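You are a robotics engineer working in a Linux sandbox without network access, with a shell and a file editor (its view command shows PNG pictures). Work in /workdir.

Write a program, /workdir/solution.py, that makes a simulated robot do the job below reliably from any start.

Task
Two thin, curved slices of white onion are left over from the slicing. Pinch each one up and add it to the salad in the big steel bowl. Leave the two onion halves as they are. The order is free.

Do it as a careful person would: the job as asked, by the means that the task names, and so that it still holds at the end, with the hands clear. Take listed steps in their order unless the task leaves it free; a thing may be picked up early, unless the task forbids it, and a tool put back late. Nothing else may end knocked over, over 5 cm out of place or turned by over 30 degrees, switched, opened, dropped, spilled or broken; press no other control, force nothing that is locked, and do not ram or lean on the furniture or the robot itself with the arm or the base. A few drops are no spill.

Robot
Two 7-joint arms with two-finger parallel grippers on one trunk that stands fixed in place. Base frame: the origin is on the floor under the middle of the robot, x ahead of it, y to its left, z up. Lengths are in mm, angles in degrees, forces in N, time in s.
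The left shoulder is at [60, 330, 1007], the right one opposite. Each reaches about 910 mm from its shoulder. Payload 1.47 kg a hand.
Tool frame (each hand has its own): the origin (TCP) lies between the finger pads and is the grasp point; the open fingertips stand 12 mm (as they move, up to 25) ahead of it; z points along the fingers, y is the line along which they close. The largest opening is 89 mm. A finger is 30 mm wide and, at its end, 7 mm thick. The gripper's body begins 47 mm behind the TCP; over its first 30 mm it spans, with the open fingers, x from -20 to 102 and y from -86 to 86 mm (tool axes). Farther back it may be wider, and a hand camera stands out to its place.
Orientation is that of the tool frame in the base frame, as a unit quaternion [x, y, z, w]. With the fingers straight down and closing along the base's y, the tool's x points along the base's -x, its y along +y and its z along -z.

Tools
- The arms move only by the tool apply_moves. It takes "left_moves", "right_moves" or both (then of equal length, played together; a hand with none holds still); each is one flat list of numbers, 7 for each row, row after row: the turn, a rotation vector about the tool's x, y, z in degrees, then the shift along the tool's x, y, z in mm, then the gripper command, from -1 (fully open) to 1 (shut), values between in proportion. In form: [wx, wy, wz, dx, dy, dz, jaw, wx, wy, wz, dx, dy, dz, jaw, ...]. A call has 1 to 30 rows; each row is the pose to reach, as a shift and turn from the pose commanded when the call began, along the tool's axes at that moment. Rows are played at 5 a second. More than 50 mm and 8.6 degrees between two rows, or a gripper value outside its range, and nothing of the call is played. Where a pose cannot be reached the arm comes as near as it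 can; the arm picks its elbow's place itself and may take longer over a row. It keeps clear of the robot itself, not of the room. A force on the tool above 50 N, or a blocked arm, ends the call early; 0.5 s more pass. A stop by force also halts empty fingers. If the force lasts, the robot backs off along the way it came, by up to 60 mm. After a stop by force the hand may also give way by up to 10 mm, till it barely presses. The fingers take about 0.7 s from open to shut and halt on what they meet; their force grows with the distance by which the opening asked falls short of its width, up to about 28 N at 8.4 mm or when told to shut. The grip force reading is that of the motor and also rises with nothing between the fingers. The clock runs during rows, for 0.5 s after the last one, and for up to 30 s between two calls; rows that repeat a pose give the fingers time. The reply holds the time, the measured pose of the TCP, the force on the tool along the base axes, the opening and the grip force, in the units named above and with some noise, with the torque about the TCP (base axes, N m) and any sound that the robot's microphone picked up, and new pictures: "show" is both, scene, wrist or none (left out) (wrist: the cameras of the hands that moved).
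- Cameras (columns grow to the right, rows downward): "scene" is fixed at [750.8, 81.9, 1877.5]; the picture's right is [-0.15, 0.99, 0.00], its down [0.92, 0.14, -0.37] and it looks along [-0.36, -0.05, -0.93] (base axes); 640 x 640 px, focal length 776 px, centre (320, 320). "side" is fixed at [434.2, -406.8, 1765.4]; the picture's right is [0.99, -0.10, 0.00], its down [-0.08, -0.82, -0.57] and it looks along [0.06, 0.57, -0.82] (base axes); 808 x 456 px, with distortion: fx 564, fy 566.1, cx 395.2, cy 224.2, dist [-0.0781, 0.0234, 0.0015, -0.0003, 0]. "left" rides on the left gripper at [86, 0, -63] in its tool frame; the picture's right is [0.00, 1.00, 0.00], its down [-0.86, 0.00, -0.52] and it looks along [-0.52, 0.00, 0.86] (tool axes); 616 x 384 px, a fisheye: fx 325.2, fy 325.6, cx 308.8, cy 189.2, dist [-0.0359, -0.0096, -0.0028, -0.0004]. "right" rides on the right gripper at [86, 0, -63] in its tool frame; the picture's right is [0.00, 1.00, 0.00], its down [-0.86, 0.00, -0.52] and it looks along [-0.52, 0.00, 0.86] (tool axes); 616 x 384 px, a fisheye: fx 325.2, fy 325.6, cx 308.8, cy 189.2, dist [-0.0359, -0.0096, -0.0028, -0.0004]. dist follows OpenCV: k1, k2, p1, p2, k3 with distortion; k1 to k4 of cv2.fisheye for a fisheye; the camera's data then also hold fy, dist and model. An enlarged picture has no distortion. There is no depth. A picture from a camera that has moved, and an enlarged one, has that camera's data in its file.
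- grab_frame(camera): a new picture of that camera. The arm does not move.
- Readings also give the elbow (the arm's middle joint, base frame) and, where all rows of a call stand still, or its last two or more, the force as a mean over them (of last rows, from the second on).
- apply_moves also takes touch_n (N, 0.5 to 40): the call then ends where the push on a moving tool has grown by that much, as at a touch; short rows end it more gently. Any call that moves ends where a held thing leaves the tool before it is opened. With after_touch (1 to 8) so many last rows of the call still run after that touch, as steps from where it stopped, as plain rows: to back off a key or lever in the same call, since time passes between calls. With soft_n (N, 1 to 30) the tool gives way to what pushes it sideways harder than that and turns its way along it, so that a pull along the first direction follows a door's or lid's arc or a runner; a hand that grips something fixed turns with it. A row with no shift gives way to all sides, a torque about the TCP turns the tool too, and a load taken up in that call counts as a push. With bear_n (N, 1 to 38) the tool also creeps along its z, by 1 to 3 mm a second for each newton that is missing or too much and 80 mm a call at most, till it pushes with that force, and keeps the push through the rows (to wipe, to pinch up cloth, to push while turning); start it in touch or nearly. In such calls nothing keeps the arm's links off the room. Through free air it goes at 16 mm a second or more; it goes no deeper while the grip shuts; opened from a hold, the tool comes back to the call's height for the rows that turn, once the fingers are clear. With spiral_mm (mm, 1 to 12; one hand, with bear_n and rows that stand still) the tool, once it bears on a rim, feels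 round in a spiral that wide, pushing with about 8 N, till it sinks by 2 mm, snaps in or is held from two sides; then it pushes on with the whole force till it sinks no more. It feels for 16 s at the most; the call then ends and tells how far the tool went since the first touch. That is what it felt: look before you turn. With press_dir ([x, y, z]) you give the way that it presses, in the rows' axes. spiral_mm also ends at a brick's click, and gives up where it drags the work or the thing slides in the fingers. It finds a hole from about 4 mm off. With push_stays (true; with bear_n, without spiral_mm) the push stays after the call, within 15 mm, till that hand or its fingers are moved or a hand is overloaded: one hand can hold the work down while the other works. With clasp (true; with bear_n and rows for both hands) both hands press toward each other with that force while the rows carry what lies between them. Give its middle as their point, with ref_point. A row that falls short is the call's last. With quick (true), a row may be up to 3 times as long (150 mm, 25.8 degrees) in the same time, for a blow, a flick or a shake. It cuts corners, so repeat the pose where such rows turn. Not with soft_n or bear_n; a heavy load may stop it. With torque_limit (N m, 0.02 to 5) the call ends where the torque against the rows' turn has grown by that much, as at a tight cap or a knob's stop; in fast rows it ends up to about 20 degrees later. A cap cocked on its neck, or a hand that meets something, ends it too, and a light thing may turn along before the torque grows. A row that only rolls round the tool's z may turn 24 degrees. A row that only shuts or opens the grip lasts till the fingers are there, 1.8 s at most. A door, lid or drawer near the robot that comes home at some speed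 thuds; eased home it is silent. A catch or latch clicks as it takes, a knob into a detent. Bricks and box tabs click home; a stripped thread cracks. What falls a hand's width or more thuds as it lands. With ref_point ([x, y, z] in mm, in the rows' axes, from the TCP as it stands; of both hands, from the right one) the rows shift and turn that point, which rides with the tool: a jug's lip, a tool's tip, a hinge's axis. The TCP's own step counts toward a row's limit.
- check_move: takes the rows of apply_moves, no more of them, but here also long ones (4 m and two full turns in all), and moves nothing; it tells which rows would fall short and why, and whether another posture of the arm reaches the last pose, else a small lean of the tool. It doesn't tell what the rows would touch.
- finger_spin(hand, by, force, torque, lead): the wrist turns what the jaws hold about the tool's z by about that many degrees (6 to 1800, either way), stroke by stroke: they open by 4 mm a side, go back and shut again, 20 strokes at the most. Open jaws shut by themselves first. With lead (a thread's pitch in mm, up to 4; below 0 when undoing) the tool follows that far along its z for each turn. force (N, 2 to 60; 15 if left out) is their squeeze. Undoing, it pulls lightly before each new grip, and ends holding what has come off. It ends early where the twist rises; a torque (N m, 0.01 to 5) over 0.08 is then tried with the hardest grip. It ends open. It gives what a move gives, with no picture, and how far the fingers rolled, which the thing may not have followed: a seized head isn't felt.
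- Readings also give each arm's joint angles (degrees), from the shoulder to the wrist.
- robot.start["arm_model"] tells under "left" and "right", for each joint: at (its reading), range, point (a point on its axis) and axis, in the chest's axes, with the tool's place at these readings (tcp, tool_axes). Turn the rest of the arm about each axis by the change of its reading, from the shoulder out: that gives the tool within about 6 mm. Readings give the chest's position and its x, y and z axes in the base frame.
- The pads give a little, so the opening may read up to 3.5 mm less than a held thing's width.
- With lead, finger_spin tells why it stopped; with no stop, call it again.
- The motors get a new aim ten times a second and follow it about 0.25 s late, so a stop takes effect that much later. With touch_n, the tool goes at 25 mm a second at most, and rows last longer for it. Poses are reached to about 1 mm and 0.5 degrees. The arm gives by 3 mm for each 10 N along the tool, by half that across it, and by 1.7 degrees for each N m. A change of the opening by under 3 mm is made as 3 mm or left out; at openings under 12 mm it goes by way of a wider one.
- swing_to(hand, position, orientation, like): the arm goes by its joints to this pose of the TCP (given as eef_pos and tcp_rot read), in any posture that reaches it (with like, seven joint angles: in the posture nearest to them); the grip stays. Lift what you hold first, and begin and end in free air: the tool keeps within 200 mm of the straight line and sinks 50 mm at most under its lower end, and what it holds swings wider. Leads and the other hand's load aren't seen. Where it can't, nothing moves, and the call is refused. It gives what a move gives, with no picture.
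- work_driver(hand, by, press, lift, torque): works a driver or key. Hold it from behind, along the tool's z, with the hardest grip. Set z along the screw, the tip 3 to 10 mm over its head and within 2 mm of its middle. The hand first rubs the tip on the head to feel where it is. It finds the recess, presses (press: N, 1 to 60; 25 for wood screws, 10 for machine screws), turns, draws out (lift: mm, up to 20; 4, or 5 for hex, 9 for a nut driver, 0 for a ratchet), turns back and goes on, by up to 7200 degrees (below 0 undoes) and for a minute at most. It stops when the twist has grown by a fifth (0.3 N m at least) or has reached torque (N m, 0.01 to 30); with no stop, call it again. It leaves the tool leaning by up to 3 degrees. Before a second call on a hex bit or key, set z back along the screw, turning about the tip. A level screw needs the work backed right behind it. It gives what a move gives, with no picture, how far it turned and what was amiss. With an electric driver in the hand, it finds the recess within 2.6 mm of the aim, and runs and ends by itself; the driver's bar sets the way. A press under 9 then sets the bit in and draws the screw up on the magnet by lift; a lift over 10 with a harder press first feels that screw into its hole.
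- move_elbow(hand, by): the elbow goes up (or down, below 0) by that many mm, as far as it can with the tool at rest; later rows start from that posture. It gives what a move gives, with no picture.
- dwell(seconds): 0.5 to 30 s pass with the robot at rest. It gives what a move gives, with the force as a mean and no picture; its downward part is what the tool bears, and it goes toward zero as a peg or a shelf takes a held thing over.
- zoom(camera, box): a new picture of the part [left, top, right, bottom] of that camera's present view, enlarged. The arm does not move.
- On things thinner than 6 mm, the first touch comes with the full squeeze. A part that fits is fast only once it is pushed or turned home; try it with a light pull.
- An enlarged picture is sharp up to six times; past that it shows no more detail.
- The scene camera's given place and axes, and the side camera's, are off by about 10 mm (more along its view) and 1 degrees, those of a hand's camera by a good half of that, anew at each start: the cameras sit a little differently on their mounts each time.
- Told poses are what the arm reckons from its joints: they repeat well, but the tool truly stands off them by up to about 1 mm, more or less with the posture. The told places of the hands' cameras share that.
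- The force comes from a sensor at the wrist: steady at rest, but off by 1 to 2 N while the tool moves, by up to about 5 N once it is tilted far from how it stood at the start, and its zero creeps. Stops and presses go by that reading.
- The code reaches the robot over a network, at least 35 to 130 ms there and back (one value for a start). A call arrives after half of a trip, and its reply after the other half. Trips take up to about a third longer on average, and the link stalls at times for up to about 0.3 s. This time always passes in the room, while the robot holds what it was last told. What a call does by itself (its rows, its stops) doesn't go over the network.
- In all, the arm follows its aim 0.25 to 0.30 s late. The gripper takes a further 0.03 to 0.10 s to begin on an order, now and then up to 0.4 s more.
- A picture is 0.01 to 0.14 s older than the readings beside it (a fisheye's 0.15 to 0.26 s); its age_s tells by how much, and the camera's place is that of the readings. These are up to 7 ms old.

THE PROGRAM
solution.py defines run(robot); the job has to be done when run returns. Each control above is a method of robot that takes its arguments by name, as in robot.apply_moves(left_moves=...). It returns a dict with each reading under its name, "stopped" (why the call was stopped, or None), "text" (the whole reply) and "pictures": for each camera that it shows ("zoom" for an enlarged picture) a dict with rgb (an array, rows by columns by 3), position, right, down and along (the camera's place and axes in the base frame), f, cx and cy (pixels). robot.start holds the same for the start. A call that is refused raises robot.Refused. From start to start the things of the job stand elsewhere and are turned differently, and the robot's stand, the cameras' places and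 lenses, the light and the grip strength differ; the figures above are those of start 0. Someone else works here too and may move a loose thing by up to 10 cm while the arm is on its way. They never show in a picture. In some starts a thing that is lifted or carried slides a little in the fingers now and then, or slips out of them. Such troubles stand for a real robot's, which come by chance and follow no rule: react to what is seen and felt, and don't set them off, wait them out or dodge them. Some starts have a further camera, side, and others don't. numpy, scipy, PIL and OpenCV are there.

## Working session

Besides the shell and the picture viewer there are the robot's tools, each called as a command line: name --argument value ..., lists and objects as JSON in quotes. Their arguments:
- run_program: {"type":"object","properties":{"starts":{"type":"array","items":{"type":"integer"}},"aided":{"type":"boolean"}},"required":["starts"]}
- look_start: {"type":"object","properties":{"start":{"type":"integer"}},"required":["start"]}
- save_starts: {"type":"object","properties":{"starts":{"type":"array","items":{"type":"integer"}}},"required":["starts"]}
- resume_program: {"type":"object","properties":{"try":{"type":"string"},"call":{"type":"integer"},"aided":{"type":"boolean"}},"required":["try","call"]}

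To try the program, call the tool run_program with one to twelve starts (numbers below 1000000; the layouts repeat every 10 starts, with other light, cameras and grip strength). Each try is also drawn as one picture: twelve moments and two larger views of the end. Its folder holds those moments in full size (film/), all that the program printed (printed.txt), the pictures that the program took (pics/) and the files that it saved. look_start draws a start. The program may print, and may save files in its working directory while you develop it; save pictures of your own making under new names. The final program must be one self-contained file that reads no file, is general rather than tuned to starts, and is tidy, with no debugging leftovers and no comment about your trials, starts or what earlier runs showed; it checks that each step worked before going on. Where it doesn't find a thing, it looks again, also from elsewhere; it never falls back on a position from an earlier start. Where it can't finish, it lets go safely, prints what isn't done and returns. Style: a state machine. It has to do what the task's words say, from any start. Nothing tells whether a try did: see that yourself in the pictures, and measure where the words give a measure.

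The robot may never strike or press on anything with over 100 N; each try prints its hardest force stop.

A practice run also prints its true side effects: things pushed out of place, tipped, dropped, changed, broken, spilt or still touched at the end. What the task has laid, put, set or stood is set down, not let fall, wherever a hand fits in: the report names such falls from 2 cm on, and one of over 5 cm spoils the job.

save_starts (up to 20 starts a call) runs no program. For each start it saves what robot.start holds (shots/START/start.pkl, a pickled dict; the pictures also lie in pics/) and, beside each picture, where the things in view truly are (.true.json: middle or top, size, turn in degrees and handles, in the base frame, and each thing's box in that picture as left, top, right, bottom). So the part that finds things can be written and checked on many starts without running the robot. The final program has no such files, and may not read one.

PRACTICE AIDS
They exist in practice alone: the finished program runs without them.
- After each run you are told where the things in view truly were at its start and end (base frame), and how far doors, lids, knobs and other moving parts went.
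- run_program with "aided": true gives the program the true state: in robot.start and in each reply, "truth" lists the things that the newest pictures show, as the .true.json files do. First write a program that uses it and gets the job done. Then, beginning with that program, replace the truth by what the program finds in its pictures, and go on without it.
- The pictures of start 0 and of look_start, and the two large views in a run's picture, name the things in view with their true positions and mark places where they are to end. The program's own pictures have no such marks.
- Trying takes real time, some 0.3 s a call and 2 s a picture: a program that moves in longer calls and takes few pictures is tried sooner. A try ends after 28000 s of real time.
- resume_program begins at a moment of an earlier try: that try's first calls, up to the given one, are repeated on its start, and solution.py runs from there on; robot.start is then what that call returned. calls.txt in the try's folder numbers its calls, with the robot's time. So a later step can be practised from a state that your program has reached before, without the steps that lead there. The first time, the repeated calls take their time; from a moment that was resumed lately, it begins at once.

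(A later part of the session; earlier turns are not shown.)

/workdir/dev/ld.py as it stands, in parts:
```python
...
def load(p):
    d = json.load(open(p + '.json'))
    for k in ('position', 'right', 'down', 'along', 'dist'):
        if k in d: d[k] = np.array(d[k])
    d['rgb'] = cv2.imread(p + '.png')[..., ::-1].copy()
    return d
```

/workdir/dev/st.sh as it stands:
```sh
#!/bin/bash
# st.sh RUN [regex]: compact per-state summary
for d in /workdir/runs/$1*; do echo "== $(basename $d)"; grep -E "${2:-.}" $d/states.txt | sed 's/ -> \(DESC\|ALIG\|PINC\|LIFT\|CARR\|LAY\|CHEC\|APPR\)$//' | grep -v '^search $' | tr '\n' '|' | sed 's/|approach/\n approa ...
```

```bash
cd /workdir; python3 - <<'E'
import json,glob
for s in range(10):
    f=glob.glob(f'shots/{s}/pics/*scene*.true.json')
    if not f: print(s,'none'); continue
    t=json.load(open(f[0]))
    if s==0: print(json.dumps(t)[:1500])
E
```

```text
{"time_s": 0.0, "things": [{"name": "slice of onion", "centre": [686.0, -123.0, 883.0], "size": [53.0, 36.0, 4.0], "yaw": 59.0, "tilt": 0, "foot_top_z": [881.0, 885.0], "box": [150, 503, 174, 550]}, {"name": "big steel salad bowl", "centre": [490.0, 170.0, 929.0], "size": [278.0, 278.0, 98.0], "yaw": -90.0, "tilt": 0, "foot_top_z": [880.0, 978.0], "box": [307, 288, 535, 509]}, {"name": "slice of onion", "centre": [686.0, -30.0, 883.0], "size": [57.0, 34.0, 4.0], "yaw": -32.0, "tilt": 0, "foot_top_z": [881.0, 885.0], "box": [214, 525, 263, 551]}, {"name": "slice of tomato", "centre": [415.0, 174.0, 921.0], "size": [45.0, 30.0, 5.0], "yaw": -80.0, "tilt": 2, "foot_top_z": [918.0, 924.0], "box": [407, 338, 442, 360]}, {"name": "slice of tomato", "centre": [424.0, 175.0, 916.0], "size": [45.0, 44.0, 6.0], "yaw": -90.0, "tilt": 2, "foot_top_z": [912.0, 920.0], "box": [407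, 351, 441, 373]}, {"name": "strip of chilli", "centre": [415.0, 124.0, 918.0], "size": [38.0, 19.0, 3.0], "yaw": -78.0, "tilt": 55, "foot_top_z": [902.0, 933.0], "box": [372, 339, 400, 349]}, {"name": "slice of tomato", "centre": [437.0, 92.0, 926.0], "size": [29.0, 34.0, 19.0], "yaw": -90.0, "tilt": 7, "foot_top_z": [914.0, 938.0], "box": [349, 343, 372, 367]}, {"name": "pinch of chopped herbs", "centre": [413.0, 160.0, 917.0], "size": [46.0, 56.0, 40.0], "yaw": -88.0, "tilt": 1, "foot_top_z": [897.0, 938.0], "box": [397, 324, 435, 369]}, {"name": "slice of tomato", "centre": [459.0, 197.0, 919.0], "size": [40.0
```

run_program --starts '[50,51,52,53,54,55,57,59,60,61,62,63]'

```text
start 50: the program ran to its end; ended at 158 s after 136 calls; force stops 0; side effects: none; picture: runs/027_start50/film.png
truly, at the start (base frame, mm): slice of onion middle [686.0, -123.0, 883.0], turned 59.0 degrees; big steel salad bowl middle [490.0, 170.0, 929.0], turned -90.0 degrees; slice of onion middle [686.0, -30.0, 883.0], turned -32.0 degrees; slice of tomato middle [415.0, 174.0, 921.0], turned -80.0 degrees; slice of tomato middle [437.0, 92.0, 926.0], turned -90.0 degrees; strip of chilli middle [415.0, 124.0, 918.0], turned -78.0 degrees; slice of tomato middle [424.0, 175.0, 916.0], turned -90.0 degrees; crumb of minced pork middle [419.0, 147.0, 910.0], turned -89.0 degrees; pinch of chopped herbs middle [413.0, 160.0, 917.0], turned -88.0 degrees; slice of tomato middle [443.0, 118.0, 914.0], turned -92.0 degrees; slice of tomato middle [465.0, 129.0, 917.0], turned -91.0 degrees; slice of tomato middle [459.0, 197.0, 919.0], turned -89.0 degrees; slice of tomato middle [445.0, 169.0, 910.0], turned -90.0 degrees; pinch of chopped herbs middle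 [423.0, 206.0, 915.0], turned -91.0 degrees; pinch of chopped herbs middle [434.0, 126.0, 903.0], turned -90.0 degrees; slice of tomato middle [456.0, 207.0, 911.0], turned -89.0 degrees
truly, at the end (base frame, mm): slice of onion middle [478.0, 152.0, 924.0], turned 83.0 degrees; big steel salad bowl middle [490.0, 170.0, 929.0], turned -90.0 degrees; slice of onion middle [511.0, 180.0, 925.0], turned -14.0 degrees; pinch of chopped herbs middle [444.0, 227.0, 910.0], turned -89.0 degrees; slice of tomato middle [480.0, 234.0, 918.0], turned -88.0 degrees; pinch of chopped herbs middle [423.0, 206.0, 915.0], turned -91.0 degrees; slice of tomato middle [415.0, 174.0, 921.0], turned -80.0 degrees; slice of tomato middle [487.0, 242.0, 915.0], turned -88.0 degrees; strip of chilli middle [477.0, 219.0, 916.0], turned -73.0 degrees; slice of tomato middle [456.0, 207.0, 911.0], turned -89.0 degrees; slice of tomato middle [460.0, 198.0, 919.0], turned -89.0 degrees; slice of tomato middle [424.0, 175.0, 916.0], turned -90.0 degrees; slice of tomato middle [485.0, 215.0, 910.0], turned -90.0 degrees; strip of chilli middle [485.0, 208.0, 914.0], turned -92.0 degrees; pinch of chopped herbs middle [467.0, 208.0, 903.0], turned -90.0 degrees; strip of chilli middle [521.0, 238.0, 917.0], turned -85.0 degrees
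truly, parts that move: top drawer slides from 0 (shut) to 475 (open) mm: 0 at the start, 0 to 0 on the way, 0 at the end
Done: both slices are seen in the salad

start 51: the program ran to its end; ended at 157 s after 133 calls; force stops 0; side effects: none; picture: runs/027_start51/film.png
truly, at the start (base frame, mm): slice of onion middle [690.0, -100.0, 883.0], turned -90.0 degrees; big steel salad bowl middle [467.0, 176.0, 929.0], turned 8.0 degrees; slice of onion middle [690.0, -20.0, 883.0], turned -90.0 degrees; slice of tomato middle [405.0, 157.0, 919.0], turned 10.0 degrees; slice of tomato middle [396.0, 163.0, 915.0], turned 10.0 degrees; strip of chilli middle [395.0, 197.0, 917.0], turned 13.0 degrees; strip of chilli middle [410.0, 189.0, 919.0], turned 17.0 degrees; strip of chilli middle [420.0, 156.0, 916.0], turned 24.0 degrees; strip of chilli middle [399.0, 203.0, 916.0], turned 16.0 degrees; strip of chilli middle [418.0, 198.0, 917.0], turned 1.0 degrees; slice of tomato middle [444.0, 142.0, 919.0], turned 9.0 degrees; strip of chilli middle [430.0, 166.0, 914.0], turned 6.0 degrees; slice of tomato middle [405.0, 195.0, 911.0], turned 5.0 degrees; slice of tomato middle [423.0, 165.0, 910.0], turned 8.0 degrees; pinch of chopped herbs middle [418.0, 122.0, 910.0], turned 9.0 degrees; slice of tomato middle [435.0, 137.0, 911.0], turned 9.0 degrees
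truly, at the end (base frame, mm): slice of onion middle [455.0, 158.0, 925.0], turned -51.0 degrees; big steel salad bowl middle [467.0, 176.0, 929.0], turned 8.0 degrees; slice of onion middle [480.0, 177.0, 921.0], turned -58.0 degrees; slice of tomato middle [422.0, 224.0, 912.0], turned 8.0 degrees; strip of chilli middle [399.0, 203.0, 916.0], turned 16.0 degrees; strip of chilli middle [395.0, 197.0, 917.0], turned 13.0 degrees; pinch of chopped herbs middle [416.0, 228.0, 903.0], turned 8.0 degrees; strip of chilli middle [418.0, 198.0, 917.0], turned 1.0 degrees; strip of chilli middle [410.0, 189.0, 919.0], turned 17.0 degrees; slice of tomato middle [405.0, 195.0, 911.0], turned 5.0 degrees; pinch of chopped herbs middle [450.0, 240.0, 903.0], turned 8.0 degrees; slice of tomato middle [469.0, 235.0, 911.0], turned 8.0 degrees; pinch of chopped herbs middle [401.0, 199.0, 903.0], turned 8.0 degrees; strip of chilli middle [436.0, 193.0, 917.0], turned 9.0 degrees; slice of tomato middle [430.0, 191.0, 912.0], turned 8.0 degrees; pinch of chopped herbs middle [439.0, 210.0, 903.0], turned 8.0 degrees
truly, parts that move: top drawer slides from 0 (shut) to 475 (open) mm: 0 at the start, 0 to 0 on the way, 0 at the end
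Done: both slices are seen in the salad

start 52: the program ran to its end; ended at 193 s after 174 calls; force stops 0; side effects: none; picture: runs/027_start52/film.png
truly, at the start (base frame, mm): slice of onion middle [649.0, -218.0, 883.0], turned -64.0 degrees; big steel salad bowl middle [402.0, 73.0, 929.0], turned 180.0 degrees; slice of onion middle [644.0, -92.0, 883.0], turned 38.0 degrees; slice of tomato middle [324.0, 126.0, 926.0], turned -180.0 degrees; slice of tomato middle [361.0, 98.0, 917.0], turned 179.0 degrees; slice of tomato middle [350.0, 120.0, 914.0], turned 178.0 degrees; strip of chilli middle [356.0, 149.0, 918.0], turned -168.0 degrees; strip of chilli middle [376.0, 42.0, 922.0], turned 180.0 degrees; strip of chilli middle [323.0, 65.0, 909.0], turned -163.0 degrees; strip of chilli middle [368.0, 63.0, 913.0], turned -173.0 degrees; slice of tomato middle [407.0, 148.0, 921.0], turned -170.0 degrees; pinch of chopped herbs middle [339.0, 105.0, 903.0], turned 179.0 degrees; pinch of chopped herbs middle [336.0, 67.0, 903.0], turned 180.0 degrees; slice of tomato middle [389.0, 44.0, 916.0], turned -180.0 degrees; slice of tomato middle [408.0, 139.0, 916.0], turned -180.0 degrees; pinch of chopped herbs middle [358.0, 129.0, 903.0], turned 180.0 degrees
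truly, at the end (base frame, mm): slice of onion middle [387.0, 65.0, 924.0], turned -14.0 degrees; big steel salad bowl middle [402.0, 73.0, 929.0], turned 180.0 degrees; slice of onion middle [400.0, 78.0, 922.0], turned 65.0 degrees; strip of chilli middle [356.0, 148.0, 917.0], turned -168.0 degrees; slice of tomato middle [324.0, 126.0, 926.0], turned -180.0 degrees; slice of tomato middle [407.0, 148.0, 921.0], turned -170.0 degrees; pinch of chopped herbs middle [393.0, 149.0, 917.0], turned -178.0 degrees; slice of tomato middle [407.0, 139.0, 916.0], turned -180.0 degrees; slice of tomato middle [350.0, 120.0, 914.0], turned 178.0 degrees; pinch of chopped herbs middle [358.0, 129.0, 903.0], turned 180.0 degrees
truly, parts that move: top drawer slides from 0 (shut) to 475 (open) mm: 0 at the start, 0 to 0 on the way, 0 at the end
LIFT: the slice did not come up
Done: both slices are seen in the salad

start 53: the program ran to its end; ended at 155 s after 132 calls; force stops 0; side effects: none; picture: runs/027_start53/film.png
truly, at the start (base frame, mm): slice of onion middle [611.0, -217.0, 883.0], turned 108.0 degrees; big steel salad bowl middle [440.0, 70.0, 929.0], turned -90.0 degrees; slice of onion middle [661.0, -86.0, 883.0], turned -95.0 degrees; slice of tomato middle [365.0, 74.0, 921.0], turned -80.0 degrees; slice of tomato middle [409.0, 98.0, 919.0], turned -89.0 degrees; slice of tomato middle [430.0, 134.0, 919.0], turned -88.0 degrees; slice of tomato middle [374.0, 75.0, 916.0], turned -90.0 degrees; strip of chilli middle [427.0, 119.0, 916.0], turned -74.0 degrees; slice of tomato middle [406.0, 107.0, 911.0], turned -89.0 degrees; slice of tomato middle [441.0, 86.0, 918.0], turned -89.0 degrees; strip of chilli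 middle [436.0, 108.0, 914.0], turned -92.0 degrees; slice of tomato middle [437.0, 142.0, 915.0], turned -88.0 degrees; strip of chilli middle [461.0, 124.0, 919.0], turned -81.0 degrees; pinch of chopped herbs middle [373.0, 106.0, 915.0], turned -91.0 degrees; slice of tomato middle [395.0, 69.0, 910.0], turned -90.0 degrees; strip of chilli middle [459.0, 90.0, 917.0], turned -79.0 degrees
truly, at the end (base frame, mm): slice of onion middle [450.0, 75.0, 926.0], turned 136.0 degrees; big steel salad bowl middle [440.0, 70.0, 929.0], turned -90.0 degrees; slice of onion middle [435.0, 70.0, 923.0], turned -64.0 degrees; slice of tomato middle [430.0, 134.0, 918.0], turned -88.0 degrees; slice of tomato middle [437.0, 142.0, 915.0], turned -88.0 degrees
Done: both slices are seen in the salad

start 54: the program ran to its end; ended at 147 s after 127 calls; force stops 0; side effects: none; picture: runs/027_start54/film.png
truly, at the start (base frame, mm): slice of onion middle [619.0, -209.0, 883.0], turned -110.0 degrees; big steel salad bowl middle [440.0, 70.0, 929.0], turned -90.0 degrees; slice of onion middle [623.0, -74.0, 883.0], turned 112.0 degrees; slice of tomato middle [365.0, 74.0, 921.0], turned -80.0 degrees; slice of tomato middle [409.0, 98.0, 919.0], turned -89.0 degrees; slice of tomato middle [430.0, 134.0, 919.0], turned -88.0 degrees; slice of tomato middle [374.0, 75.0, 916.0], turned -90.0 degrees; strip of chilli middle [427.0, 119.0, 916.0], turned -74.0 degrees; slice of tomato middle [406.0, 107.0, 911.0], turned -89.0 degrees; slice of tomato middle [441.0, 86.0, 918.0], turned -89.0 degrees; strip of chilli middle [436.0, 108.0, 914.0], turned -92.0 degrees; slice of tomato middle [437.0, 142.0, 915.0], turned -88.0 degrees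; pinch of chopped herbs middle [373.0, 106.0, 915.0], turned -91.0 degrees; strip of chilli middle [461.0, 124.0, 919.0], turned -81.0 degrees; slice of tomato middle [395.0, 69.0, 910.0], turned -90.0 degrees; pinch of chopped herbs middle [394.0, 127.0, 910.0], turned -89.0 degrees
truly, at the end (base frame, mm): slice of onion middle [474.0, 67.0, 923.0], turned -77.0 degrees; big steel salad bowl middle [440.0, 70.0, 929.0], turned -90.0 degrees; slice of onion middle [423.0, 69.0, 923.0], turned 134.0 degrees; slice of tomato middle [430.0, 134.0, 918.0], turned -88.0 degrees; slice of tomato middle [437.0, 142.0, 915.0], turned -88.0 degrees
Done: both slices are seen in the salad

start 55: the program ran to its end; ended at 142 s after 125 calls; force stops 0; side effects: none; picture: runs/027_start55/film.png
truly, at the start (base frame, mm): slice of onion middle [690.0, -150.0, 883.0], turned -90.0 degrees; big steel salad bowl middle [485.0, 113.0, 929.0], turned 89.0 degrees; slice of onion middle [677.0, -41.0, 883.0], turned 106.0 degrees; strip of chilli middle [454.0, 139.0, 922.0], turned 90.0 degrees; slice of tomato middle [427.0, 124.0, 911.0], turned 89.0 degrees; slice of tomato middle [456.0, 126.0, 916.0], turned 90.0 degrees; pinch of chopped herbs middle [423.0, 145.0, 903.0], turned 89.0 degrees; pinch of chopped herbs middle [419.0, 106.0, 903.0], turned 89.0 degrees; slice of tomato middle [430.0, 76.0, 912.0], turned 89.0 degrees; strip of chilli middle [466.0, 93.0, 917.0], turned 100.0 degrees; strip of chilli middle [464.0, 85.0, 917.0], turned 90.0 degrees; strip of chilli middle [475.0, 147.0, 913.0], turned 97.0 degrees; pinch of chopped herbs middle [444.0, 172.0, 903.0], turned 89.0 degrees; crumb of minced pork middle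 [474.0, 195.0, 914.0], turned 92.0 degrees; strip of chilli middle [456.0, 68.0, 917.0], turned 82.0 degrees; pinch of chopped herbs middle [444.0, 127.0, 903.0], turned 89.0 degrees
truly, at the end (base frame, mm): slice of onion middle [510.0, 117.0, 925.0], turned -65.0 degrees; big steel salad bowl middle [485.0, 113.0, 929.0], turned 89.0 degrees; slice of onion middle [466.0, 107.0, 924.0], turned 124.0 degrees; crumb of minced pork middle [475.0, 195.0, 914.0], turned 97.0 degrees; strip of chilli middle [477.0, 192.0, 909.0], turned 107.0 degrees; pinch of chopped herbs middle [444.0, 172.0, 903.0], turned 89.0 degrees; strip of chilli middle [450.0, 139.0, 921.0], turned 90.0 degrees
truly, parts that move: top drawer slides from 0 (shut) to 475 (open) mm: 0 at the start, 0 to 0 on the way, 0 at the end
Done: both slices are seen in the salad

start 57: the program ran to its end; ended at 157 s after 130 calls; force stops 0; side effects: none; picture: runs/027_start57/film.png
truly, at the start (base frame, mm): slice of onion middle [658.0, -163.0, 883.0], turned 61.0 degrees; big steel salad bowl middle [459.0, 115.0, 929.0], turned -86.0 degrees; slice of onion middle [693.0, -30.0, 883.0], turned 46.0 degrees; slice of tomato middle [384.0, 114.0, 921.0], turned -76.0 degrees; slice of tomato middle [412.0, 33.0, 926.0], turned -86.0 degrees; slice of tomato middle [392.0, 116.0, 916.0], turned -86.0 degrees; strip of chilli middle [387.0, 64.0, 918.0], turned -74.0 degrees; slice of tomato middle [427.0, 140.0, 919.0], turned -85.0 degrees; slice of tomato middle [437.0, 73.0, 917.0], turned -87.0 degrees; slice of tomato middle [416.0, 60.0, 914.0], turned -88.0 degrees; slice of tomato middle [414.0, 111.0, 910.0], turned -86.0 degrees; pinch of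 chopped herbs middle [383.0, 100.0, 917.0], turned -84.0 degrees; slice of tomato middle [459.0, 131.0, 918.0], turned -85.0 degrees; slice of tomato middle [422.0, 150.0, 911.0], turned -85.0 degrees; pinch of chopped herbs middle [389.0, 146.0, 915.0], turned -87.0 degrees; strip of chilli middle [442.0, 163.0, 916.0], turned -70.0 degrees
truly, at the end (base frame, mm): slice of onion middle [434.0, 129.0, 921.0], turned 85.0 degrees; big steel salad bowl middle [459.0, 115.0, 929.0], turned -86.0 degrees; slice of onion middle [458.0, 112.0, 923.0], turned 64.0 degrees; slice of tomato middle [444.0, 178.0, 918.0], turned -84.0 degrees; slice of tomato middle [451.0, 187.0, 915.0], turned -84.0 degrees; pinch of chopped herbs middle [409.0, 168.0, 910.0], turned -85.0 degrees; strip of chilli middle [442.0, 163.0, 916.0], turned -70.0 degrees; pinch of chopped herbs middle [389.0, 146.0, 915.0], turned -87.0 degrees; slice of tomato middle [421.0, 150.0, 911.0], turned -85.0 degrees; strip of chilli middle [485.0, 185.0, 917.0], turned -81.0 degrees; slice of tomato middle [425.0, 141.0, 919.0], turned -84.0 degrees; strip of chilli middle [476.0, 171.0, 919.0], turned -76.0 degrees; slice of tomato middle [451.0, 159.0, 910.0], turned -86.0 degrees; strip of chilli middle [452.0, 153.0, 914.0], turned -87.0 degrees; strip of chilli middle [491.0, 181.0, 916.0], turned -78.0 degrees; slice of tomato middle [383.0, 113.0, 921.0], turned -76.0 degrees
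truly, parts that move: top drawer slides from 0 (shut) to 475 (open) mm: 0 at the start, 0 to 0 on the way, 0 at the end
Done: both slices are seen in the salad

start 59: the program ran to its end; ended at 157 s after 143 calls; force stops 0; side effects: none; picture: runs/027_start59/film.png
truly, at the start (base frame, mm): slice of onion middle [667.0, -146.0, 883.0], turned 58.0 degrees; big steel salad bowl middle [490.0, 120.0, 929.0], turned -90.0 degrees; slice of onion middle [714.0, -58.0, 883.0], turned -93.0 degrees; slice of tomato middle [415.0, 124.0, 921.0], turned -80.0 degrees; slice of tomato middle [424.0, 125.0, 916.0], turned -90.0 degrees; strip of chilli middle [415.0, 74.0, 918.0], turned -78.0 degrees; slice of tomato middle [437.0, 42.0, 926.0], turned -90.0 degrees; slice of tomato middle [459.0, 147.0, 919.0], turned -89.0 degrees; pinch of chopped herbs middle [413.0, 110.0, 917.0], turned -88.0 degrees; slice of tomato middle [445.0, 119.0, 910.0], turned -90.0 degrees; slice of tomato middle [443.0, 68.0, 914.0], turned -92.0 degrees; slice of tomato middle [465.0, 79.0, 917.0], turned -91.0 degrees; pinch of chopped herbs middle [423.0, 156.0, 915.0], turned -91.0 degrees; slice of tomato middle [456.0, 157.0, 911.0], turned -89.0 degrees; strip of chilli middle [477.0, 169.0, 916.0], turned -74.0 degrees; slice of tomato middle [491.0, 136.0, 918.0], turned -89.0 degrees
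truly, at the end (base frame, mm): slice of onion middle [493.0, 121.0, 922.0], turned 69.0 degrees; big steel salad bowl middle [490.0, 120.0, 929.0], turned -90.0 degrees; slice of onion middle [472.0, 119.0, 924.0], turned -70.0 degrees; slice of tomato middle [480.0, 184.0, 919.0], turned -88.0 degrees; pinch of chopped herbs middle [444.0, 176.0, 910.0], turned -89.0 degrees; slice of tomato middle [487.0, 192.0, 915.0], turned -88.0 degrees; pinch of chopped herbs middle [423.0, 156.0, 915.0], turned -91.0 degrees; strip of chilli middle [477.0, 169.0, 916.0], turned -73.0 degrees; slice of tomato middle [415.0, 124.0, 921.0], turned -80.0 degrees; slice of tomato middle [456.0, 157.0, 911.0], turned -89.0 degrees; slice of tomato middle [459.0, 147.0, 919.0], turned -89.0 degrees
truly, parts that move: top drawer slides from 0 (shut) to 475 (open) mm: 0 at the start, 0 to 0 on the way, 0 at the end
Done: both slices are seen in the salad

start 60: the program ran to its end; ended at 150 s after 131 calls; force stops 0; side effects: none; picture: runs/027_start60/film.png
truly, at the start (base frame, mm): slice of onion middle [686.0, -123.0, 883.0], turned 59.0 degrees; big steel salad bowl middle [490.0, 170.0, 929.0], turned -90.0 degrees; slice of onion middle [686.0, -30.0, 883.0], turned -32.0 degrees; slice of tomato middle [415.0, 174.0, 921.0], turned -80.0 degrees; strip of chilli middle [415.0, 124.0, 918.0], turned -78.0 degrees; slice of tomato middle [437.0, 92.0, 926.0], turned -90.0 degrees; slice of tomato middle [424.0, 175.0, 916.0], turned -90.0 degrees; pinch of chopped herbs middle [413.0, 160.0, 917.0], turned -88.0 degrees; slice of tomato middle [443.0, 118.0, 914.0], turned -92.0 degrees; slice of tomato middle [465.0, 129.0, 917.0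], turned -91.0 degrees; slice of tomato middle [445.0, 169.0, 910.0], turned -90.0 degrees; pinch of chopped herbs middle [423.0, 206.0, 915.0], turned -91.0 degrees; pinch of chopped herbs middle [434.0, 126.0, 903.0], turned -90.0 degrees; slice of tomato middle [459.0, 197.0, 919.0], turned -89.0 degrees; pinch of chopped herbs middle [454.0, 149.0, 903.0], turned -90.0 degrees; slice of tomato middle [456.0, 207.0, 911.0], turned -89.0 degrees
truly, at the end (base frame, mm): slice of onion middle [458.0, 171.0, 920.0], turned 89.0 degrees; big steel salad bowl middle [490.0, 170.0, 929.0], turned -90.0 degrees; slice of onion middle [511.0, 178.0, 926.0], turned -8.0 degrees; pinch of chopped herbs middle [444.0, 226.0, 910.0], turned -89.0 degrees; slice of tomato middle [480.0, 234.0, 919.0], turned -88.0 degrees; pinch of chopped herbs middle [423.0, 206.0, 915.0], turned -91.0 degrees; slice of tomato middle [415.0, 174.0, 921.0], turned -80.0 degrees; slice of tomato middle [487.0, 242.0, 915.0], turned -88.0 degrees; strip of chilli middle [477.0, 219.0, 916.0], turned -74.0 degrees; slice of tomato middle [456.0, 207.0, 911.0], turned -89.0 degrees; slice of tomato middle [424.0, 175.0, 916.0], turned -90.0 degrees; slice of tomato middle [459.0, 197.0, 919.0], turned -89.0 degrees; slice of tomato middle [485.0, 215.0, 910.0], turned -90.0 degrees; strip of chilli middle [486.0, 208.0, 914.0], turned -92.0 degrees; strip of chilli middle [521.0, 238.0, 917.0], turned -85.0 degrees; pinch of chopped herbs middle [467.0, 208.0, 903.0], turned -90.0 degrees
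truly, parts that move: top drawer slides from 0 (shut) to 475 (open) mm: 0 at the start, 0 to 0 on the way, 0 at the end
Done: both slices are seen in the salad

start 61: the program ran to its end; ended at 153 s after 140 calls; force stops 0; side effects: none; picture: runs/027_start61/film.png
truly, at the start (base frame, mm): slice of onion middle [690.0, -100.0, 883.0], turned -90.0 degrees; big steel salad bowl middle [467.0, 176.0, 929.0], turned 8.0 degrees; slice of onion middle [690.0, -20.0, 883.0], turned -90.0 degrees; strip of chilli middle [395.0, 197.0, 917.0], turned 13.0 degrees; strip of chilli middle [410.0, 189.0, 919.0], turned 17.0 degrees; strip of chilli middle [399.0, 203.0, 916.0], turned 16.0 degrees; slice of tomato middle [405.0, 157.0, 919.0], turned 10.0 degrees; slice of tomato middle [396.0, 163.0, 915.0], turned 10.0 degrees; strip of chilli middle [418.0, 198.0, 917.0], turned 1.0 degrees; strip of chilli middle [420.0, 156.0, 916.0], turned 24.0 degrees; slice of tomato middle [405.0, 195.0, 911.0], turned 5.0 degrees; strip of chilli middle [436.0, 193.0, 917.0], turned 9.0 degrees; strip of chilli middle [430.0, 166.0, 914.0], turned 6.0 degrees; strip of chilli middle [445.0, 192.0, 917.0], turned 19.0 degrees; slice of tomato middle [422.0, 224.0, 912.0], turned 8.0 degrees; slice of tomato middle [430.0, 191.0, 912.0], turned 8.0 degrees
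truly, at the end (base frame, mm): slice of onion middle [462.0, 156.0, 925.0], turned -55.0 degrees; big steel salad bowl middle [467.0, 176.0, 929.0], turned 8.0 degrees; slice of onion middle [491.0, 160.0, 916.0], turned -65.0 degrees; slice of tomato middle [422.0, 224.0, 912.0], turned 8.0 degrees; strip of chilli middle [399.0, 203.0, 916.0], turned 16.0 degrees; strip of chilli middle [395.0, 197.0, 917.0], turned 13.0 degrees; pinch of chopped herbs middle [416.0, 228.0, 903.0], turned 8.0 degrees; strip of chilli middle [418.0, 198.0, 917.0], turned 1.0 degrees; strip of chilli middle [410.0, 189.0, 919.0], turned 17.0 degrees; slice of tomato middle [405.0, 195.0, 911.0], turned 5.0 degrees; pinch of chopped herbs middle [450.0, 240.0, 903.0], turned 8.0 degrees; slice of tomato middle [469.0, 235.0, 911.0], turned 8.0 degrees; pinch of chopped herbs middle [401.0, 199.0, 903.0], turned 8.0 degrees; strip of chilli middle [436.0, 193.0, 917.0], turned 9.0 degrees; slice of tomato middle [430.0, 191.0, 912.0], turned 8.0 degrees; strip of chilli middle [445.0, 192.0, 917.0], turned 18.0 degrees
truly, parts that move: top drawer slides from 0 (shut) to 475 (open) mm: 0 at the start, 0 to 0 on the way, 0 at the end
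Done: both slices are seen in the salad

start 62: the program ran to its end; ended at 192 s after 168 calls; force stops 0; side effects: none; picture: runs/027_start62/film.png
truly, at the start (base frame, mm): slice of onion middle [649.0, -218.0, 883.0], turned -64.0 degrees; big steel salad bowl middle [402.0, 73.0, 929.0], turned 180.0 degrees; slice of onion middle [644.0, -92.0, 883.0], turned 38.0 degrees; slice of tomato middle [324.0, 126.0, 926.0], turned -180.0 degrees; strip of chilli middle [376.0, 42.0, 922.0], turned 180.0 degrees; slice of tomato middle [361.0, 98.0, 917.0], turned 179.0 degrees; strip of chilli middle [323.0, 65.0, 909.0], turned -163.0 degrees; strip of chilli middle [368.0, 63.0, 913.0], turned -173.0 degrees; slice of tomato middle [389.0, 44.0, 916.0], turned -180.0 degrees; slice of tomato middle [350.0, 120.0, 914.0], turned 178.0 degrees; strip of chilli middle [356.0, 149.0, 918.0], turned -168.0 degrees; slice of tomato middle [418.0, 72.0, 918.0], turned -179.0 degrees; pinch of chopped herbs middle [336.0, 67.0, 903.0], turned 180.0 degrees; strip of chilli middle [422.0, 54.0, 917.0], turned -169.0 degrees; pinch of chopped herbs middle [343.0, 31.0, 903.0], turned 180.0 degrees; slice of tomato middle [400.0, 72.0, 911.0], turned 180.0 degrees
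truly, at the end (base frame, mm): slice of onion middle [442.0, 100.0, 926.0], turned -15.0 degrees; big steel salad bowl middle [402.0, 73.0, 929.0], turned 180.0 degrees; slice of onion middle [379.0, 87.0, 918.0], turned 61.0 degrees; strip of chilli middle [356.0, 148.0, 917.0], turned -167.0 degrees; slice of tomato middle [324.0, 126.0, 926.0], turned -180.0 degrees; slice of tomato middle [406.0, 148.0, 921.0], turned -170.0 degrees; pinch of chopped herbs middle [393.0, 149.0, 917.0], turned -178.0 degrees; slice of tomato middle [407.0, 139.0, 916.0], turned -180.0 degrees; slice of tomato middle [350.0, 120.0, 914.0], turned 178.0 degrees; pinch of chopped herbs middle [358.0, 129.0, 903.0], turned 180.0 degrees
truly, parts that move: top drawer slides from 0 (shut) to 475 (open) mm: 0 at the start, 0 to 0 on the way, 0 at the end
Done: both slices are seen in the salad

start 63: the program ran to its end; ended at 146 s after 131 calls; force stops 0; side effects: none; picture: runs/027_start63/film.png
truly, at the start (base frame, mm): slice of onion middle [611.0, -217.0, 883.0], turned 108.0 degrees; big steel salad bowl middle [440.0, 70.0, 929.0], turned -90.0 degrees; slice of onion middle [661.0, -86.0, 883.0], turned -96.0 degrees; slice of tomato middle [365.0, 74.0, 921.0], turned -80.0 degrees; slice of tomato middle [409.0, 97.0, 919.0], turned -89.0 degrees; slice of tomato middle [374.0, 75.0, 916.0], turned -90.0 degrees; slice of tomato middle [441.0, 86.0, 918.0], turned -89.0 degrees; strip of chilli middle [427.0, 119.0, 916.0], turned -74.0 degrees; slice of tomato middle [430.0, 134.0, 919.0], turned -88.0 degrees; slice of tomato middle [387.0, -8.0, 926.0], turned -90.0 degrees; slice of tomato middle [415.0, 29.0, 917.0], turned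 -91.0 degrees; slice of tomato middle [395.0, 69.0, 910.0], turned -90.0 degrees; strip of chilli middle [365.0, 24.0, 918.0], turned -78.0 degrees; slice of tomato middle [406.0, 107.0, 911.0], turned -89.0 degrees; strip of chilli middle [436.0, 108.0, 914.0], turned -92.0 degrees; strip of chilli middle [459.0, 90.0, 917.0], turned -79.0 degrees
truly, at the end (base frame, mm): slice of onion middle [457.0, 82.0, 924.0], turned 138.0 degrees; big steel salad bowl middle [440.0, 70.0, 929.0], turned -90.0 degrees; slice of onion middle [444.0, 69.0, 922.0], turned -58.0 degrees; slice of tomato middle [430.0, 134.0, 918.0], turned -88.0 degrees; slice of tomato middle [437.0, 142.0, 914.0], turned -88.0 degrees
Done: both slices are seen in the salad
```

```bash
cd /workdir; dev/st.sh 027_start52; dev/st.sh 027_start62; for s in 52 62; do echo; echo $s; grep -n -B14 -A10 -m1 '^LIFT' runs/027_start$s/log.txt | cut -c1-130 | tail -16; done
```

```text
== 027_start52
survey table 880.9 bowl [404.  79.] halves [([ 717., -120.]), ([ 741., -219.])] seen [(([ 643.9, -102.3]), 280), (([ 637. , -213.7]), 175)]
 approach right [ 646.8 -102.2] h281 tw169 pitch 0 roll 0.0 w30 |descend (-0.5 -0.0 -1) table 882.4|align (-1.1 -0.3 0)|pinch 11.4:11.2/0.9 h0.9 max 1.2|lift g0.4|carry |lay bowl [404.  79.] at [406.2  68.6] tips 929 g0.4 touch False|check 1
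 approach right [ 637.8 -213.2] h175 tw254 pitch 0 roll 0.0 w30 |descend (0.1 -0.3 -0) table 882.3|align (-0.9 -0.1 -1)|pinch 12.1:12.1/0.6 h1.4 max 0.7|lift g0.2 -> None|recover  -> SURV|survey table 882.3 bowl [400.  80.] halves [([ 717., -120.]), ([ 741., -219.]), ([ 822., -306.])] seen [(([ 637.5, -214.3]), 181)]
 approach right [ 638.  -214.1] h180 tw259 pitch 0 roll 0.0 w30 |descend (-1.3 0.2 0) table 882.4|align (-0.7 -0.4 -1)|pinch 12.1:12.1/0.6 h0.8 max 0.9|lift g0.5|carry |lay bowl [400.  80.] at [376.8  60.8] tips 924 g0.5 touch False|check 2 -> FINI|finish  -> None|
== 027_start62
survey table 883.4 bowl [401.  80.] halves [([ 717., -120.]), ([ 741., -219.]), ([ 819., -306.])] seen [(([ 642.7, -102.8]), 279), (([ 635.6, -214.7]), 176)]
 approach right [ 648.2 -101.4] h280 tw169 pitch 0 roll 0.0 w30 |descend (-1.5 0.4 -0) table 882.3|align (0.4 -0.2 -0)|pinch 11.4:10.9/0.4 10.2:10.9/1.8 h1.0 max 2.0|lift g1.6|carry |lay bowl [401.  80.] at [386.9  81.2] tips 921 g1.6 touch False|check 1
 approach right [ 637.4 -213.5] h175 tw254 pitch 0 roll 0.0 w30 |descend (-2.1 0.4 0) table 882.4|align (-2.5 0.2 -3) (1.0 0.1 1)|pinch 11.4:11.2/1.1 h1.1 max 1.1|lift g0.8|carry |lay bowl [401.  80.] at [426.   96.7] tips 924 g0.9 touch False|check 2 -> FINI|finish  -> None|

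52
37-  t46.4 r n1 [646.9, -100.2, 907.5] F[-0.2, -0.2, -0.6] ask11.40 w11.2 g1.0 j7 -10.1  
38-  t47.2 r n1 [646.9, -100.2, 907.5] F[-0.3, -0.2, -0.7] ask11.40 w11.2 g1.1 j7 -10.1  
39-  t48.0 r n1 [646.9, -100.2, 907.5] F[-0.3, -0.1, -0.6] ask11.40 w11.2 g1.0 j7 -10.1  
40-  t48.7 r n1 [646.9, -100.2, 907.5] F[-0.2, -0.1, -0.5] ask11.40 w11.2 g1.2 j7 -10.1  
41-  t49.5 r n1 [646.9, -100.2, 907.5] F[-0.2, 0.0, -0.8] ask11.40 w11.2 g0.5 j7 -10.1  
42:LIFT
43-  t50.5 r n2 [647.0, -100.2, 918.2] F[0.3, -0.4, 0.1] ask11.40 w11.2 g0.6 j7 -9.6  
44-  t51.2 r n1 [647.0, -100.1, 918.1] F[0.3, -0.4, 0.0] ask11.40 w11.2 g0.5 j7 -9.6  
45-  t52.0 r n1 [647.0, -100.1, 918.0] F[0.1, -0.3, 0.0] ask11.40 w11.2 g0.4 j7 -9.6  
46-  t52.7 r n1 [647.0, -100.1, 918.0] F[0.2, -0.3, 0.2] ask11.40 w11.2 g0.7 j7 -9.6  
47-  t53.5 r n1 [647.0, -100.1, 918.0] F[0.1, -0.4, 0.0] ask11.40 w11.2 g0.3 j7 -9.6  
48-  t55.5 r n7 [646.7, -102.4, 1043.3] F[-0.3, -0.2, 0.0] ask11.40 w11.2 g0.3 j7 -5.3  
49-CARRY
50-  t58.2 r n11 [400.4, 43.0, 1056.2] F[0.2, -0.3, 0.1] ask11.40 w11.2 g0.9 j7 -2.2  
51-  t59.4 r n3 [368.8, 82.8, 1055.0] F[0.1, -0.3, 0.0] ask11.40 w11.2 g0.3 j7 1.3  
52-LAY

62
55-  t66.7 r n1 [649.5, -99.6, 907.5] F[0.3, -0.2, 0.3] ask10.20 w10.9 g1.5 j7 -1.7  
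56-  t67.5 r n1 [649.5, -99.6, 907.4] F[0.3, -0.1, 0.2] ask10.20 w10.9 g1.7 j7 -1.7  
57-  t68.4 r n1 [649.5, -99.6, 907.5] F[0.3, -0.2, 0.3] ask10.20 w10.9 g2.0 j7 -1.7  
58-  t69.2 r n1 [649.5, -99.6, 907.5] F[0.4, -0.2, 0.3] ask10.20 w10.9 g1.9 j7 -1.7  
59-  t70.1 r n1 [649.5, -99.6, 907.5] F[0.3, -0.2, 0.3] ask10.20 w10.9 g1.4 j7 -1.7  
60:LIFT
61-  t71.9 r n2 [649.4, -99.3, 918.0] F[0.4, -0.3, 0.1] ask10.20 w10.9 g1.3 j7 -1.4  
62-  t73.6 r n1 [649.4, -99.4, 918.0] F[0.4, -0.2, 0.1] ask10.20 w10.9 g1.5 j7 -1.4  
63-  t74.4 r n1 [649.4, -99.4, 918.0] F[0.4, -0.1, 0.2] ask10.20 w10.9 g1.6 j7 -1.4  
64-  t75.3 r n1 [649.4, -99.4, 918.0] F[0.4, -0.3, 0.2] ask10.20 w10.9 g1.5 j7 -1.4  
65-  t76.1 r n1 [649.4, -99.4, 918.0] F[0.5, -0.2, 0.2] ask10.20 w10.9 g1.6 j7 -1.4  
66-  t78.2 r n7 [648.9, -101.1, 1046.1] F[0.4, -0.3, 0.0] ask10.20 w10.9 g1.5 j7 1.9  
67-CARRY
68-  t81.0 r n11 [397.1, 44.8, 1054.7] F[0.4, -0.1, 0.2] ask10.20 w10.9 g2.5 j7 7.2  
69-  t82.4 r n3 [366.9, 84.1, 1054.7] F[0.4, -0.3, 0.1] ask10.20 w10.9 g1.4 j7 12.0  
70-LAY
```

```bash
cd /workdir; for r in 023_start42 0*_start2 0*_start12 0*_start22 0*_start32; do dev/st.sh $r 'approach|pinch|lift|carry' 2>/dev/null | cut -c1-260; done | tail -40
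```

```text
== 012_start25

== 012_start27

== 013_start20

== 013_start21

== 013_start23

== 015_start2

== 017_start2

== 026_start2
approach left [558.1 -20.6] h216 tw160 pitch 12 roll 0.0 w30 |pinch 8.5:8.8/0.7 h1.1 max 1.2|lift g0.1 -> None
 approach left [557.3 -17.8] h212 tw165 pitch 12 roll 0.0 w34 |pinch 8.5:9.2/0.5 h0.9 max 0.8|lift g0.1 -> None
 approach 
 approach  -> SURV
 approach left [558.8 -18.4] h216 tw160 pitch 12 roll 0.0 w30 |pinch 9.3:9.2/1.4 h0.7 max 1.7|lift g0.1 -> None
 approach left [557.3 -19.4] h218 tw163 pitch 15 roll 0.0 w30 |pinch 8.5:8.8/0.3 8.1:8.4/1.2 h0.9 max 1.6|lift g0.0 -> None
 approach 
 approach  -> SURV
 approach right [608.2 -54.7] h316 tw199 pitch 0 roll 0.0 w30 
 approach right [601.5 -28.5] h320 tw201 pitch 0 roll 0.0 w30 
 approach right [601.5 -28.5] h320 tw201 pitch 0 roll 0.0 w30  -> SURV
 approach 
 approach  -> SURV
 approach 
 approach  -> SURV|
== 008_start12

== 012_start22

== 021_start32
approach right [ 647.4 -101.5] h281 tw170 pitch 0 roll 0.0 w30 cl97|pinch 11:0.8 11:0.3 h1.2 max 9.9 -> None
 approach right [ 645.7 -100.5] h279 tw167 pitch 0 roll 0.0 w30 cl94|pinch 10:1.4 10:2.9 h0.6 max 3.4|lift g3.0|carry g2.9
 approach right [ 636.6 -215.8] h175 tw254 pitch 0 roll 0.0 w30 cl152|pinch 12:0.8 12:0.4 h0.8 max 7.7 -> None
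 approach right [ 636.1 -215.8] h175 tw254 pitch 0 roll 0.0 w30 cl151|pinch 11:1.2 11:0.5 10:3.8 10:3.0 h1.1 max 4.2|lift g3.1|carry g3.3|
```

```bash
cd /workdir; awk '/^LIFT/{c++} c==2{print; n++} n>9{exit}' runs/027_start52/log.txt | cut -c1-130; grep -n '^LIFT' runs/027_start52/log.txt; n=$(grep -n '^LIFT' runs/027_start52/log.txt | sed -n 2p | cut -d: -f1); sed -n "$((n-6)),$((n-1))p" runs/027_start52/log.txt | cut -c1-130; for d in runs/027*; do echo $(basename $d) $(grep -E '^(pinch|lift|lay)' $d/states.txt | sed 's/bowl.*tips [0-9]*//; s/ -> .*//; s/touch False//' | tr '\n' '|'); done
```

```text
LIFT
  t108.0 r n2 [640.0, -213.1, 918.1] F[0.1, -0.1, 0.1] ask12.10 w12.1 g0.4 j7 -92.4  
  t108.7 r n1 [639.9, -212.9, 917.7] F[0.0, -0.2, 0.3] ask12.10 w12.1 g0.2 j7 -92.4  
  t109.5 r n1 [639.9, -212.9, 917.7] F[0.0, -0.1, 0.1] ask12.10 w12.1 g0.1 j7 -92.4  
  t110.2 r n1 [639.9, -212.9, 917.7] F[0.0, -0.3, 0.2] ask12.10 w12.1 g0.1 j7 -92.4  
  t111.0 r n1 [639.9, -212.9, 917.7] F[0.0, -0.2, 0.2] ask12.10 w12.1 g0.3 j7 -92.4  
RECOVER
  t112.0 r n1 [639.9, -212.9, 917.7] F[0.0, -0.3, 0.2] ask22.00 w22.0 g0.1 j7 -92.4  
  t112.9 r n2 [639.4, -213.3, 932.5] F[-0.1, 0.0, -0.1] ask22.00 w22.0 g0.0 j7 -91.7  
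  t114.3 r n4 [640.1, -213.8, 1045.7] F[-0.1, -0.2, 0.1] ask22.00 w22.0 g0.0 j7 -88.5  
42:LIFT
96:LIFT
146:LIFT
  t103.0 r n1 [639.4, -212.9, 907.9] F[-0.1, 0.2, -0.2] ask18.60 w18.7 g0.0 j7 -92.8  
  t104.0 r n1 [639.4, -212.9, 907.9] F[-0.2, 0.2, -0.2] ask12.10 w12.1 g0.7 j7 -92.8  
  t104.7 r n1 [639.4, -212.9, 907.9] F[-0.2, 0.2, -0.1] ask12.10 w12.1 g0.4 j7 -92.8  
  t105.5 r n1 [639.4, -212.9, 907.9] F[-0.2, 0.0, 0.0] ask12.10 w12.1 g0.4 j7 -92.8  
  t106.2 r n1 [639.4, -212.9, 907.9] F[-0.2, 0.1, -0.1] ask12.10 w12.1 g0.7 j7 -92.8  
  t107.0 r n1 [639.4, -212.9, 907.9] F[-0.2, 0.1, -0.1] ask12.10 w12.1 g0.7 j7 -92.8  
027_start50 pinch 11.3:11.2/0.8 h0.7 max 1.5|lift g0.5|lay g0.8 |pinch 12.1:12.0/0.2 11.3:11.6/1.2 h1.0 max 1.6|lift g1.5|lay g1.2 |
027_start51 pinch 10.8:11.2/0.8 h1.3 max 1.0|lift g1.0|lay g0.7 |pinch 11.3:11.5/1.5 h1.3 max 1.7|lift g1.3|lay g1.1 |
027_start52 pinch 11.4:11.2/0.9 h0.9 max 1.2|lift g0.4|lay g0.4 |pinch 12.1:12.1/0.6 h1.4 max 0.7|lift g0.2|pinch 12.1:12.1/0.6 h0.8 max 0.9|lift g0.5|lay g0.5 |
027_start53 pinch 11.4:11.3/0.7 h0.9 max 0.8|lift g0.6|lay g1.0 |pinch 11.0:11.3/1.5 h0.8 max 1.9|lift g1.6|lay g1.3 |
027_start54 pinch 11.2:11.2/0.8 h0.9 max 1.4|lift g0.8|lay g0.5 |pinch 12.2:12.2/0.7 h1.1 max 1.0|lift g0.6|lay g0.6 |
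027_start55 pinch 11.2:11.2/0.5 h1.3 max 0.7|lift g0.5|lay g0.8 |pinch 11.5:11.9/0.9 h1.2 max 1.3|lift g1.4|lay g1.1 |
027_start57 pinch 10.9:11.2/1.1 h0.8 max 1.4|lift g1.0|lay g1.0 |pinch 10.9:11.2/1.1 h0.9 max 1.1|lift g1.0|lay g0.9 |
027_start59 pinch 11.4:11.5/1.3 h1.2 max 1.5|lift g1.3|lay g1.4 |pinch 11.4:11.2/0.8 h0.8 max 1.2|lift g0.8|lay g0.9 |
027_start60 pinch 11.4:11.2/0.8 h0.8 max 1.2|lift g0.8|lay g0.5 |pinch 12.0:12.1/0.3 11.4:12.1/1.5 h1.1 max 1.7|lift g1.2|lay g1.3 |
027_start61 pinch 11.4:11.2/0.7 h1.0 max 1.0|lift g0.8|lay g0.9 |pinch 12.1:12.2/0.6 h0.6 max 1.0|lift g0.4|lay g0.3 |
027_start62 pinch 11.4:10.9/0.4 10.2:10.9/1.8 h1.0 max 2.0|lift g1.6|lay g1.6 |pinch 11.4:11.2/1.1 h1.1 max 1.1|lift g0.8|lay g0.9 |
027_start63 pinch 11.3:11.2/0.6 h1.2 max 1.0|lift g0.5|lay g0.6 |pinch 11.3:11.5/1.5 h1.0 max 1.8|lift g1.3|lay g1.7 |
```

```bash
cd /workdir; cat dev/data.py | head -30; python3 - <<'E'
import json,glob,pickle,numpy as np,collections
lay={}
for d in sorted(glob.glob('shots/*')):
    s=int(d.split('/')[1])
    L=lay.setdefault(s%10,{})
    for f in glob.glob(d+'/pics/*.true.json'):
        for t in json.load(open(f))['things']:
            n=t['name']
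            if any(k in n for k in('tomato','chilli','herbs','pork')) and t['centre'][2]>895: continue
            L[(n,round(t['centre'][0]/8),round(t['centre'][1]/8))]=t
for k in sorted(lay):
    print(k,[(t['name'][:14],int(t['centre'][0]),int(t['centre'][1])) for t in lay[k].values()])
E
```

```text
import pickle,glob,numpy as np
from vis import *
def runs():
    for f in sorted(glob.glob('/workdir/runs/00[78]_start*/views.pkl')):
        d=pickle.load(open(f,'rb')); d['name']=f.split('/')[-2]
        st=d['start']; vs=[v for v in d['views'] if v.get('cam','right')=='right' and v['w']>85 and v['tag'] in('survey',)]
        v=vs[0]
        d['off']=camera_offset([st['pictures']['right'],v['pic']],v['p'],Rotation.from_quat(v['q']),v['w'])
        for v in d['views']:
            v['view']=View(v['pic'],d['off'] if v.get('cam','right')=='right' else (0,0,0))
        yield d
0 [('slice of onion', 686, -123), ('big steel sala', 490, 170), ('slice of onion', 686, -30)]
1 [('slice of onion', 690, -100), ('big steel sala', 467, 176), ('slice of onion', 690, -20)]
2 [('slice of onion', 649, -218), ('big steel sala', 402, 73), ('slice of onion', 644, -92)]
3 [('slice of onion', 611, -217), ('big steel sala', 440, 70), ('slice of onion', 661, -86)]
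4 [('slice of onion', 619, -209), ('big steel sala', 440, 70), ('slice of onion', 623, -74)]
5 [('slice of onion', 690, -150), ('big steel sala', 485, 113), ('slice of onion', 677, -41)]
6 [('slice of onion', 721, -236), ('big steel sala', 523, 53), ('slice of onion', 749, -72)]
7 [('slice of onion', 658, -163), ('big steel sala', 459, 115), ('slice of onion', 693, -30)]
8 [('slice of onion', 690, -150), ('big steel sala', 471, 2), ('slice of onion', 702, -27)]
9 [('slice of onion', 667, -146), ('big steel sala', 490, 120), ('slice of onion', 714, -58)]
```

```bash
cd /workdir; for d in runs/027_start5* runs/025_start4*; do echo $(basename $d) $(grep -m1 '^survey' $d/states.txt | sed 's/[()]//g; s/  */ /g; s/table [0-9.]*//; s/-> .*//') $(grep '^approach' $d/states.txt | grep -o 'pitch.*w[0-9]*' | tr '\n' ' '); done
```

```text
027_start50 survey bowl [495. 161.] halves [[768., -24.], [ 792., -117.], [918., -96.]] seen [[673.5, -35.2], 210, [ 687.9, -132.1], 297] pitch 0 roll 0.0 w30 pitch 0 roll 0.0 w30
027_start51 survey bowl [463. 177.] halves [[768., -27.], [ 795., -120.], [ 879., -213.]] seen [[681. , -17.5], 152, [681.4, -94.5], 148] pitch 0 roll 0.0 w30 pitch 0 roll 0.0 w30
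027_start52 survey bowl [404. 79.] halves [[ 717., -120.], [ 741., -219.]] seen [[ 643.9, -102.3], 280, [ 637. , -213.7], 175] pitch 0 roll 0.0 w30 pitch 0 roll 0.0 w30 pitch 0 roll 0.0 w30
027_start53 survey bowl [438. 78.] halves [[ 717., -117.], [ 738., -213.], [ 864., -195.]] seen [[647.7, -76.7], 147, [ 619.2, -214.4], 349] pitch 0 roll 0.0 w30 pitch 0 roll 0.0 w30
027_start54 survey bowl [436. 75.] halves [[ 714., -120.], [ 738., -219.], [ 825., -306.]] seen [[630. , -76.7], -4, [ 609.9, -200.1], 132] pitch 0 roll 0.0 w30 pitch 0 roll 0.0 w30
027_start55 survey bowl [480. 116.] halves [[765., -72.], [ 789., -168.]] seen [[683.5, -44.8], 347, [ 676.4, -142.5], 150] pitch 0 roll 0.0 w30 pitch 0 roll 0.0 w30
027_start57 survey bowl [456. 118.] halves [[762., -72.], [ 789., -168.], [ 909., -153.]] seen [[689.4, -42.3], 287, [ 658. , -172.3], 301] pitch -1 roll -0.0 w30 pitch 0 roll 0.0 w30
027_start59 survey bowl [489. 124.] halves [[762., -69.], [ 789., -165.]] seen [[ 667.8, -153. ], 298, [701. , -49.1], 148] pitch 0 roll 0.0 w30 pitch -2 roll 0.0 w30
025_start46 survey bowl [520. 56.] halves [[ 813., -123.], [ 843., -222.], [543., 51.]] seen [[736.6, -66.9], 136, [ 727., -229.], 51] pitch -12 roll 0.0 w30 pitch 0 roll 0.0 w30
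025_start48 survey bowl [468. 7.] halves [[768., -72.], [ 792., -165.], [ 867., -255.], [ 978., -201.], [ 915., -147.]] seen [[704.2, -35.3], 313, [ 677.1, -141.5], 149] pitch -1 roll -0.0 w38 pitch 0 roll 0.0 w30
```

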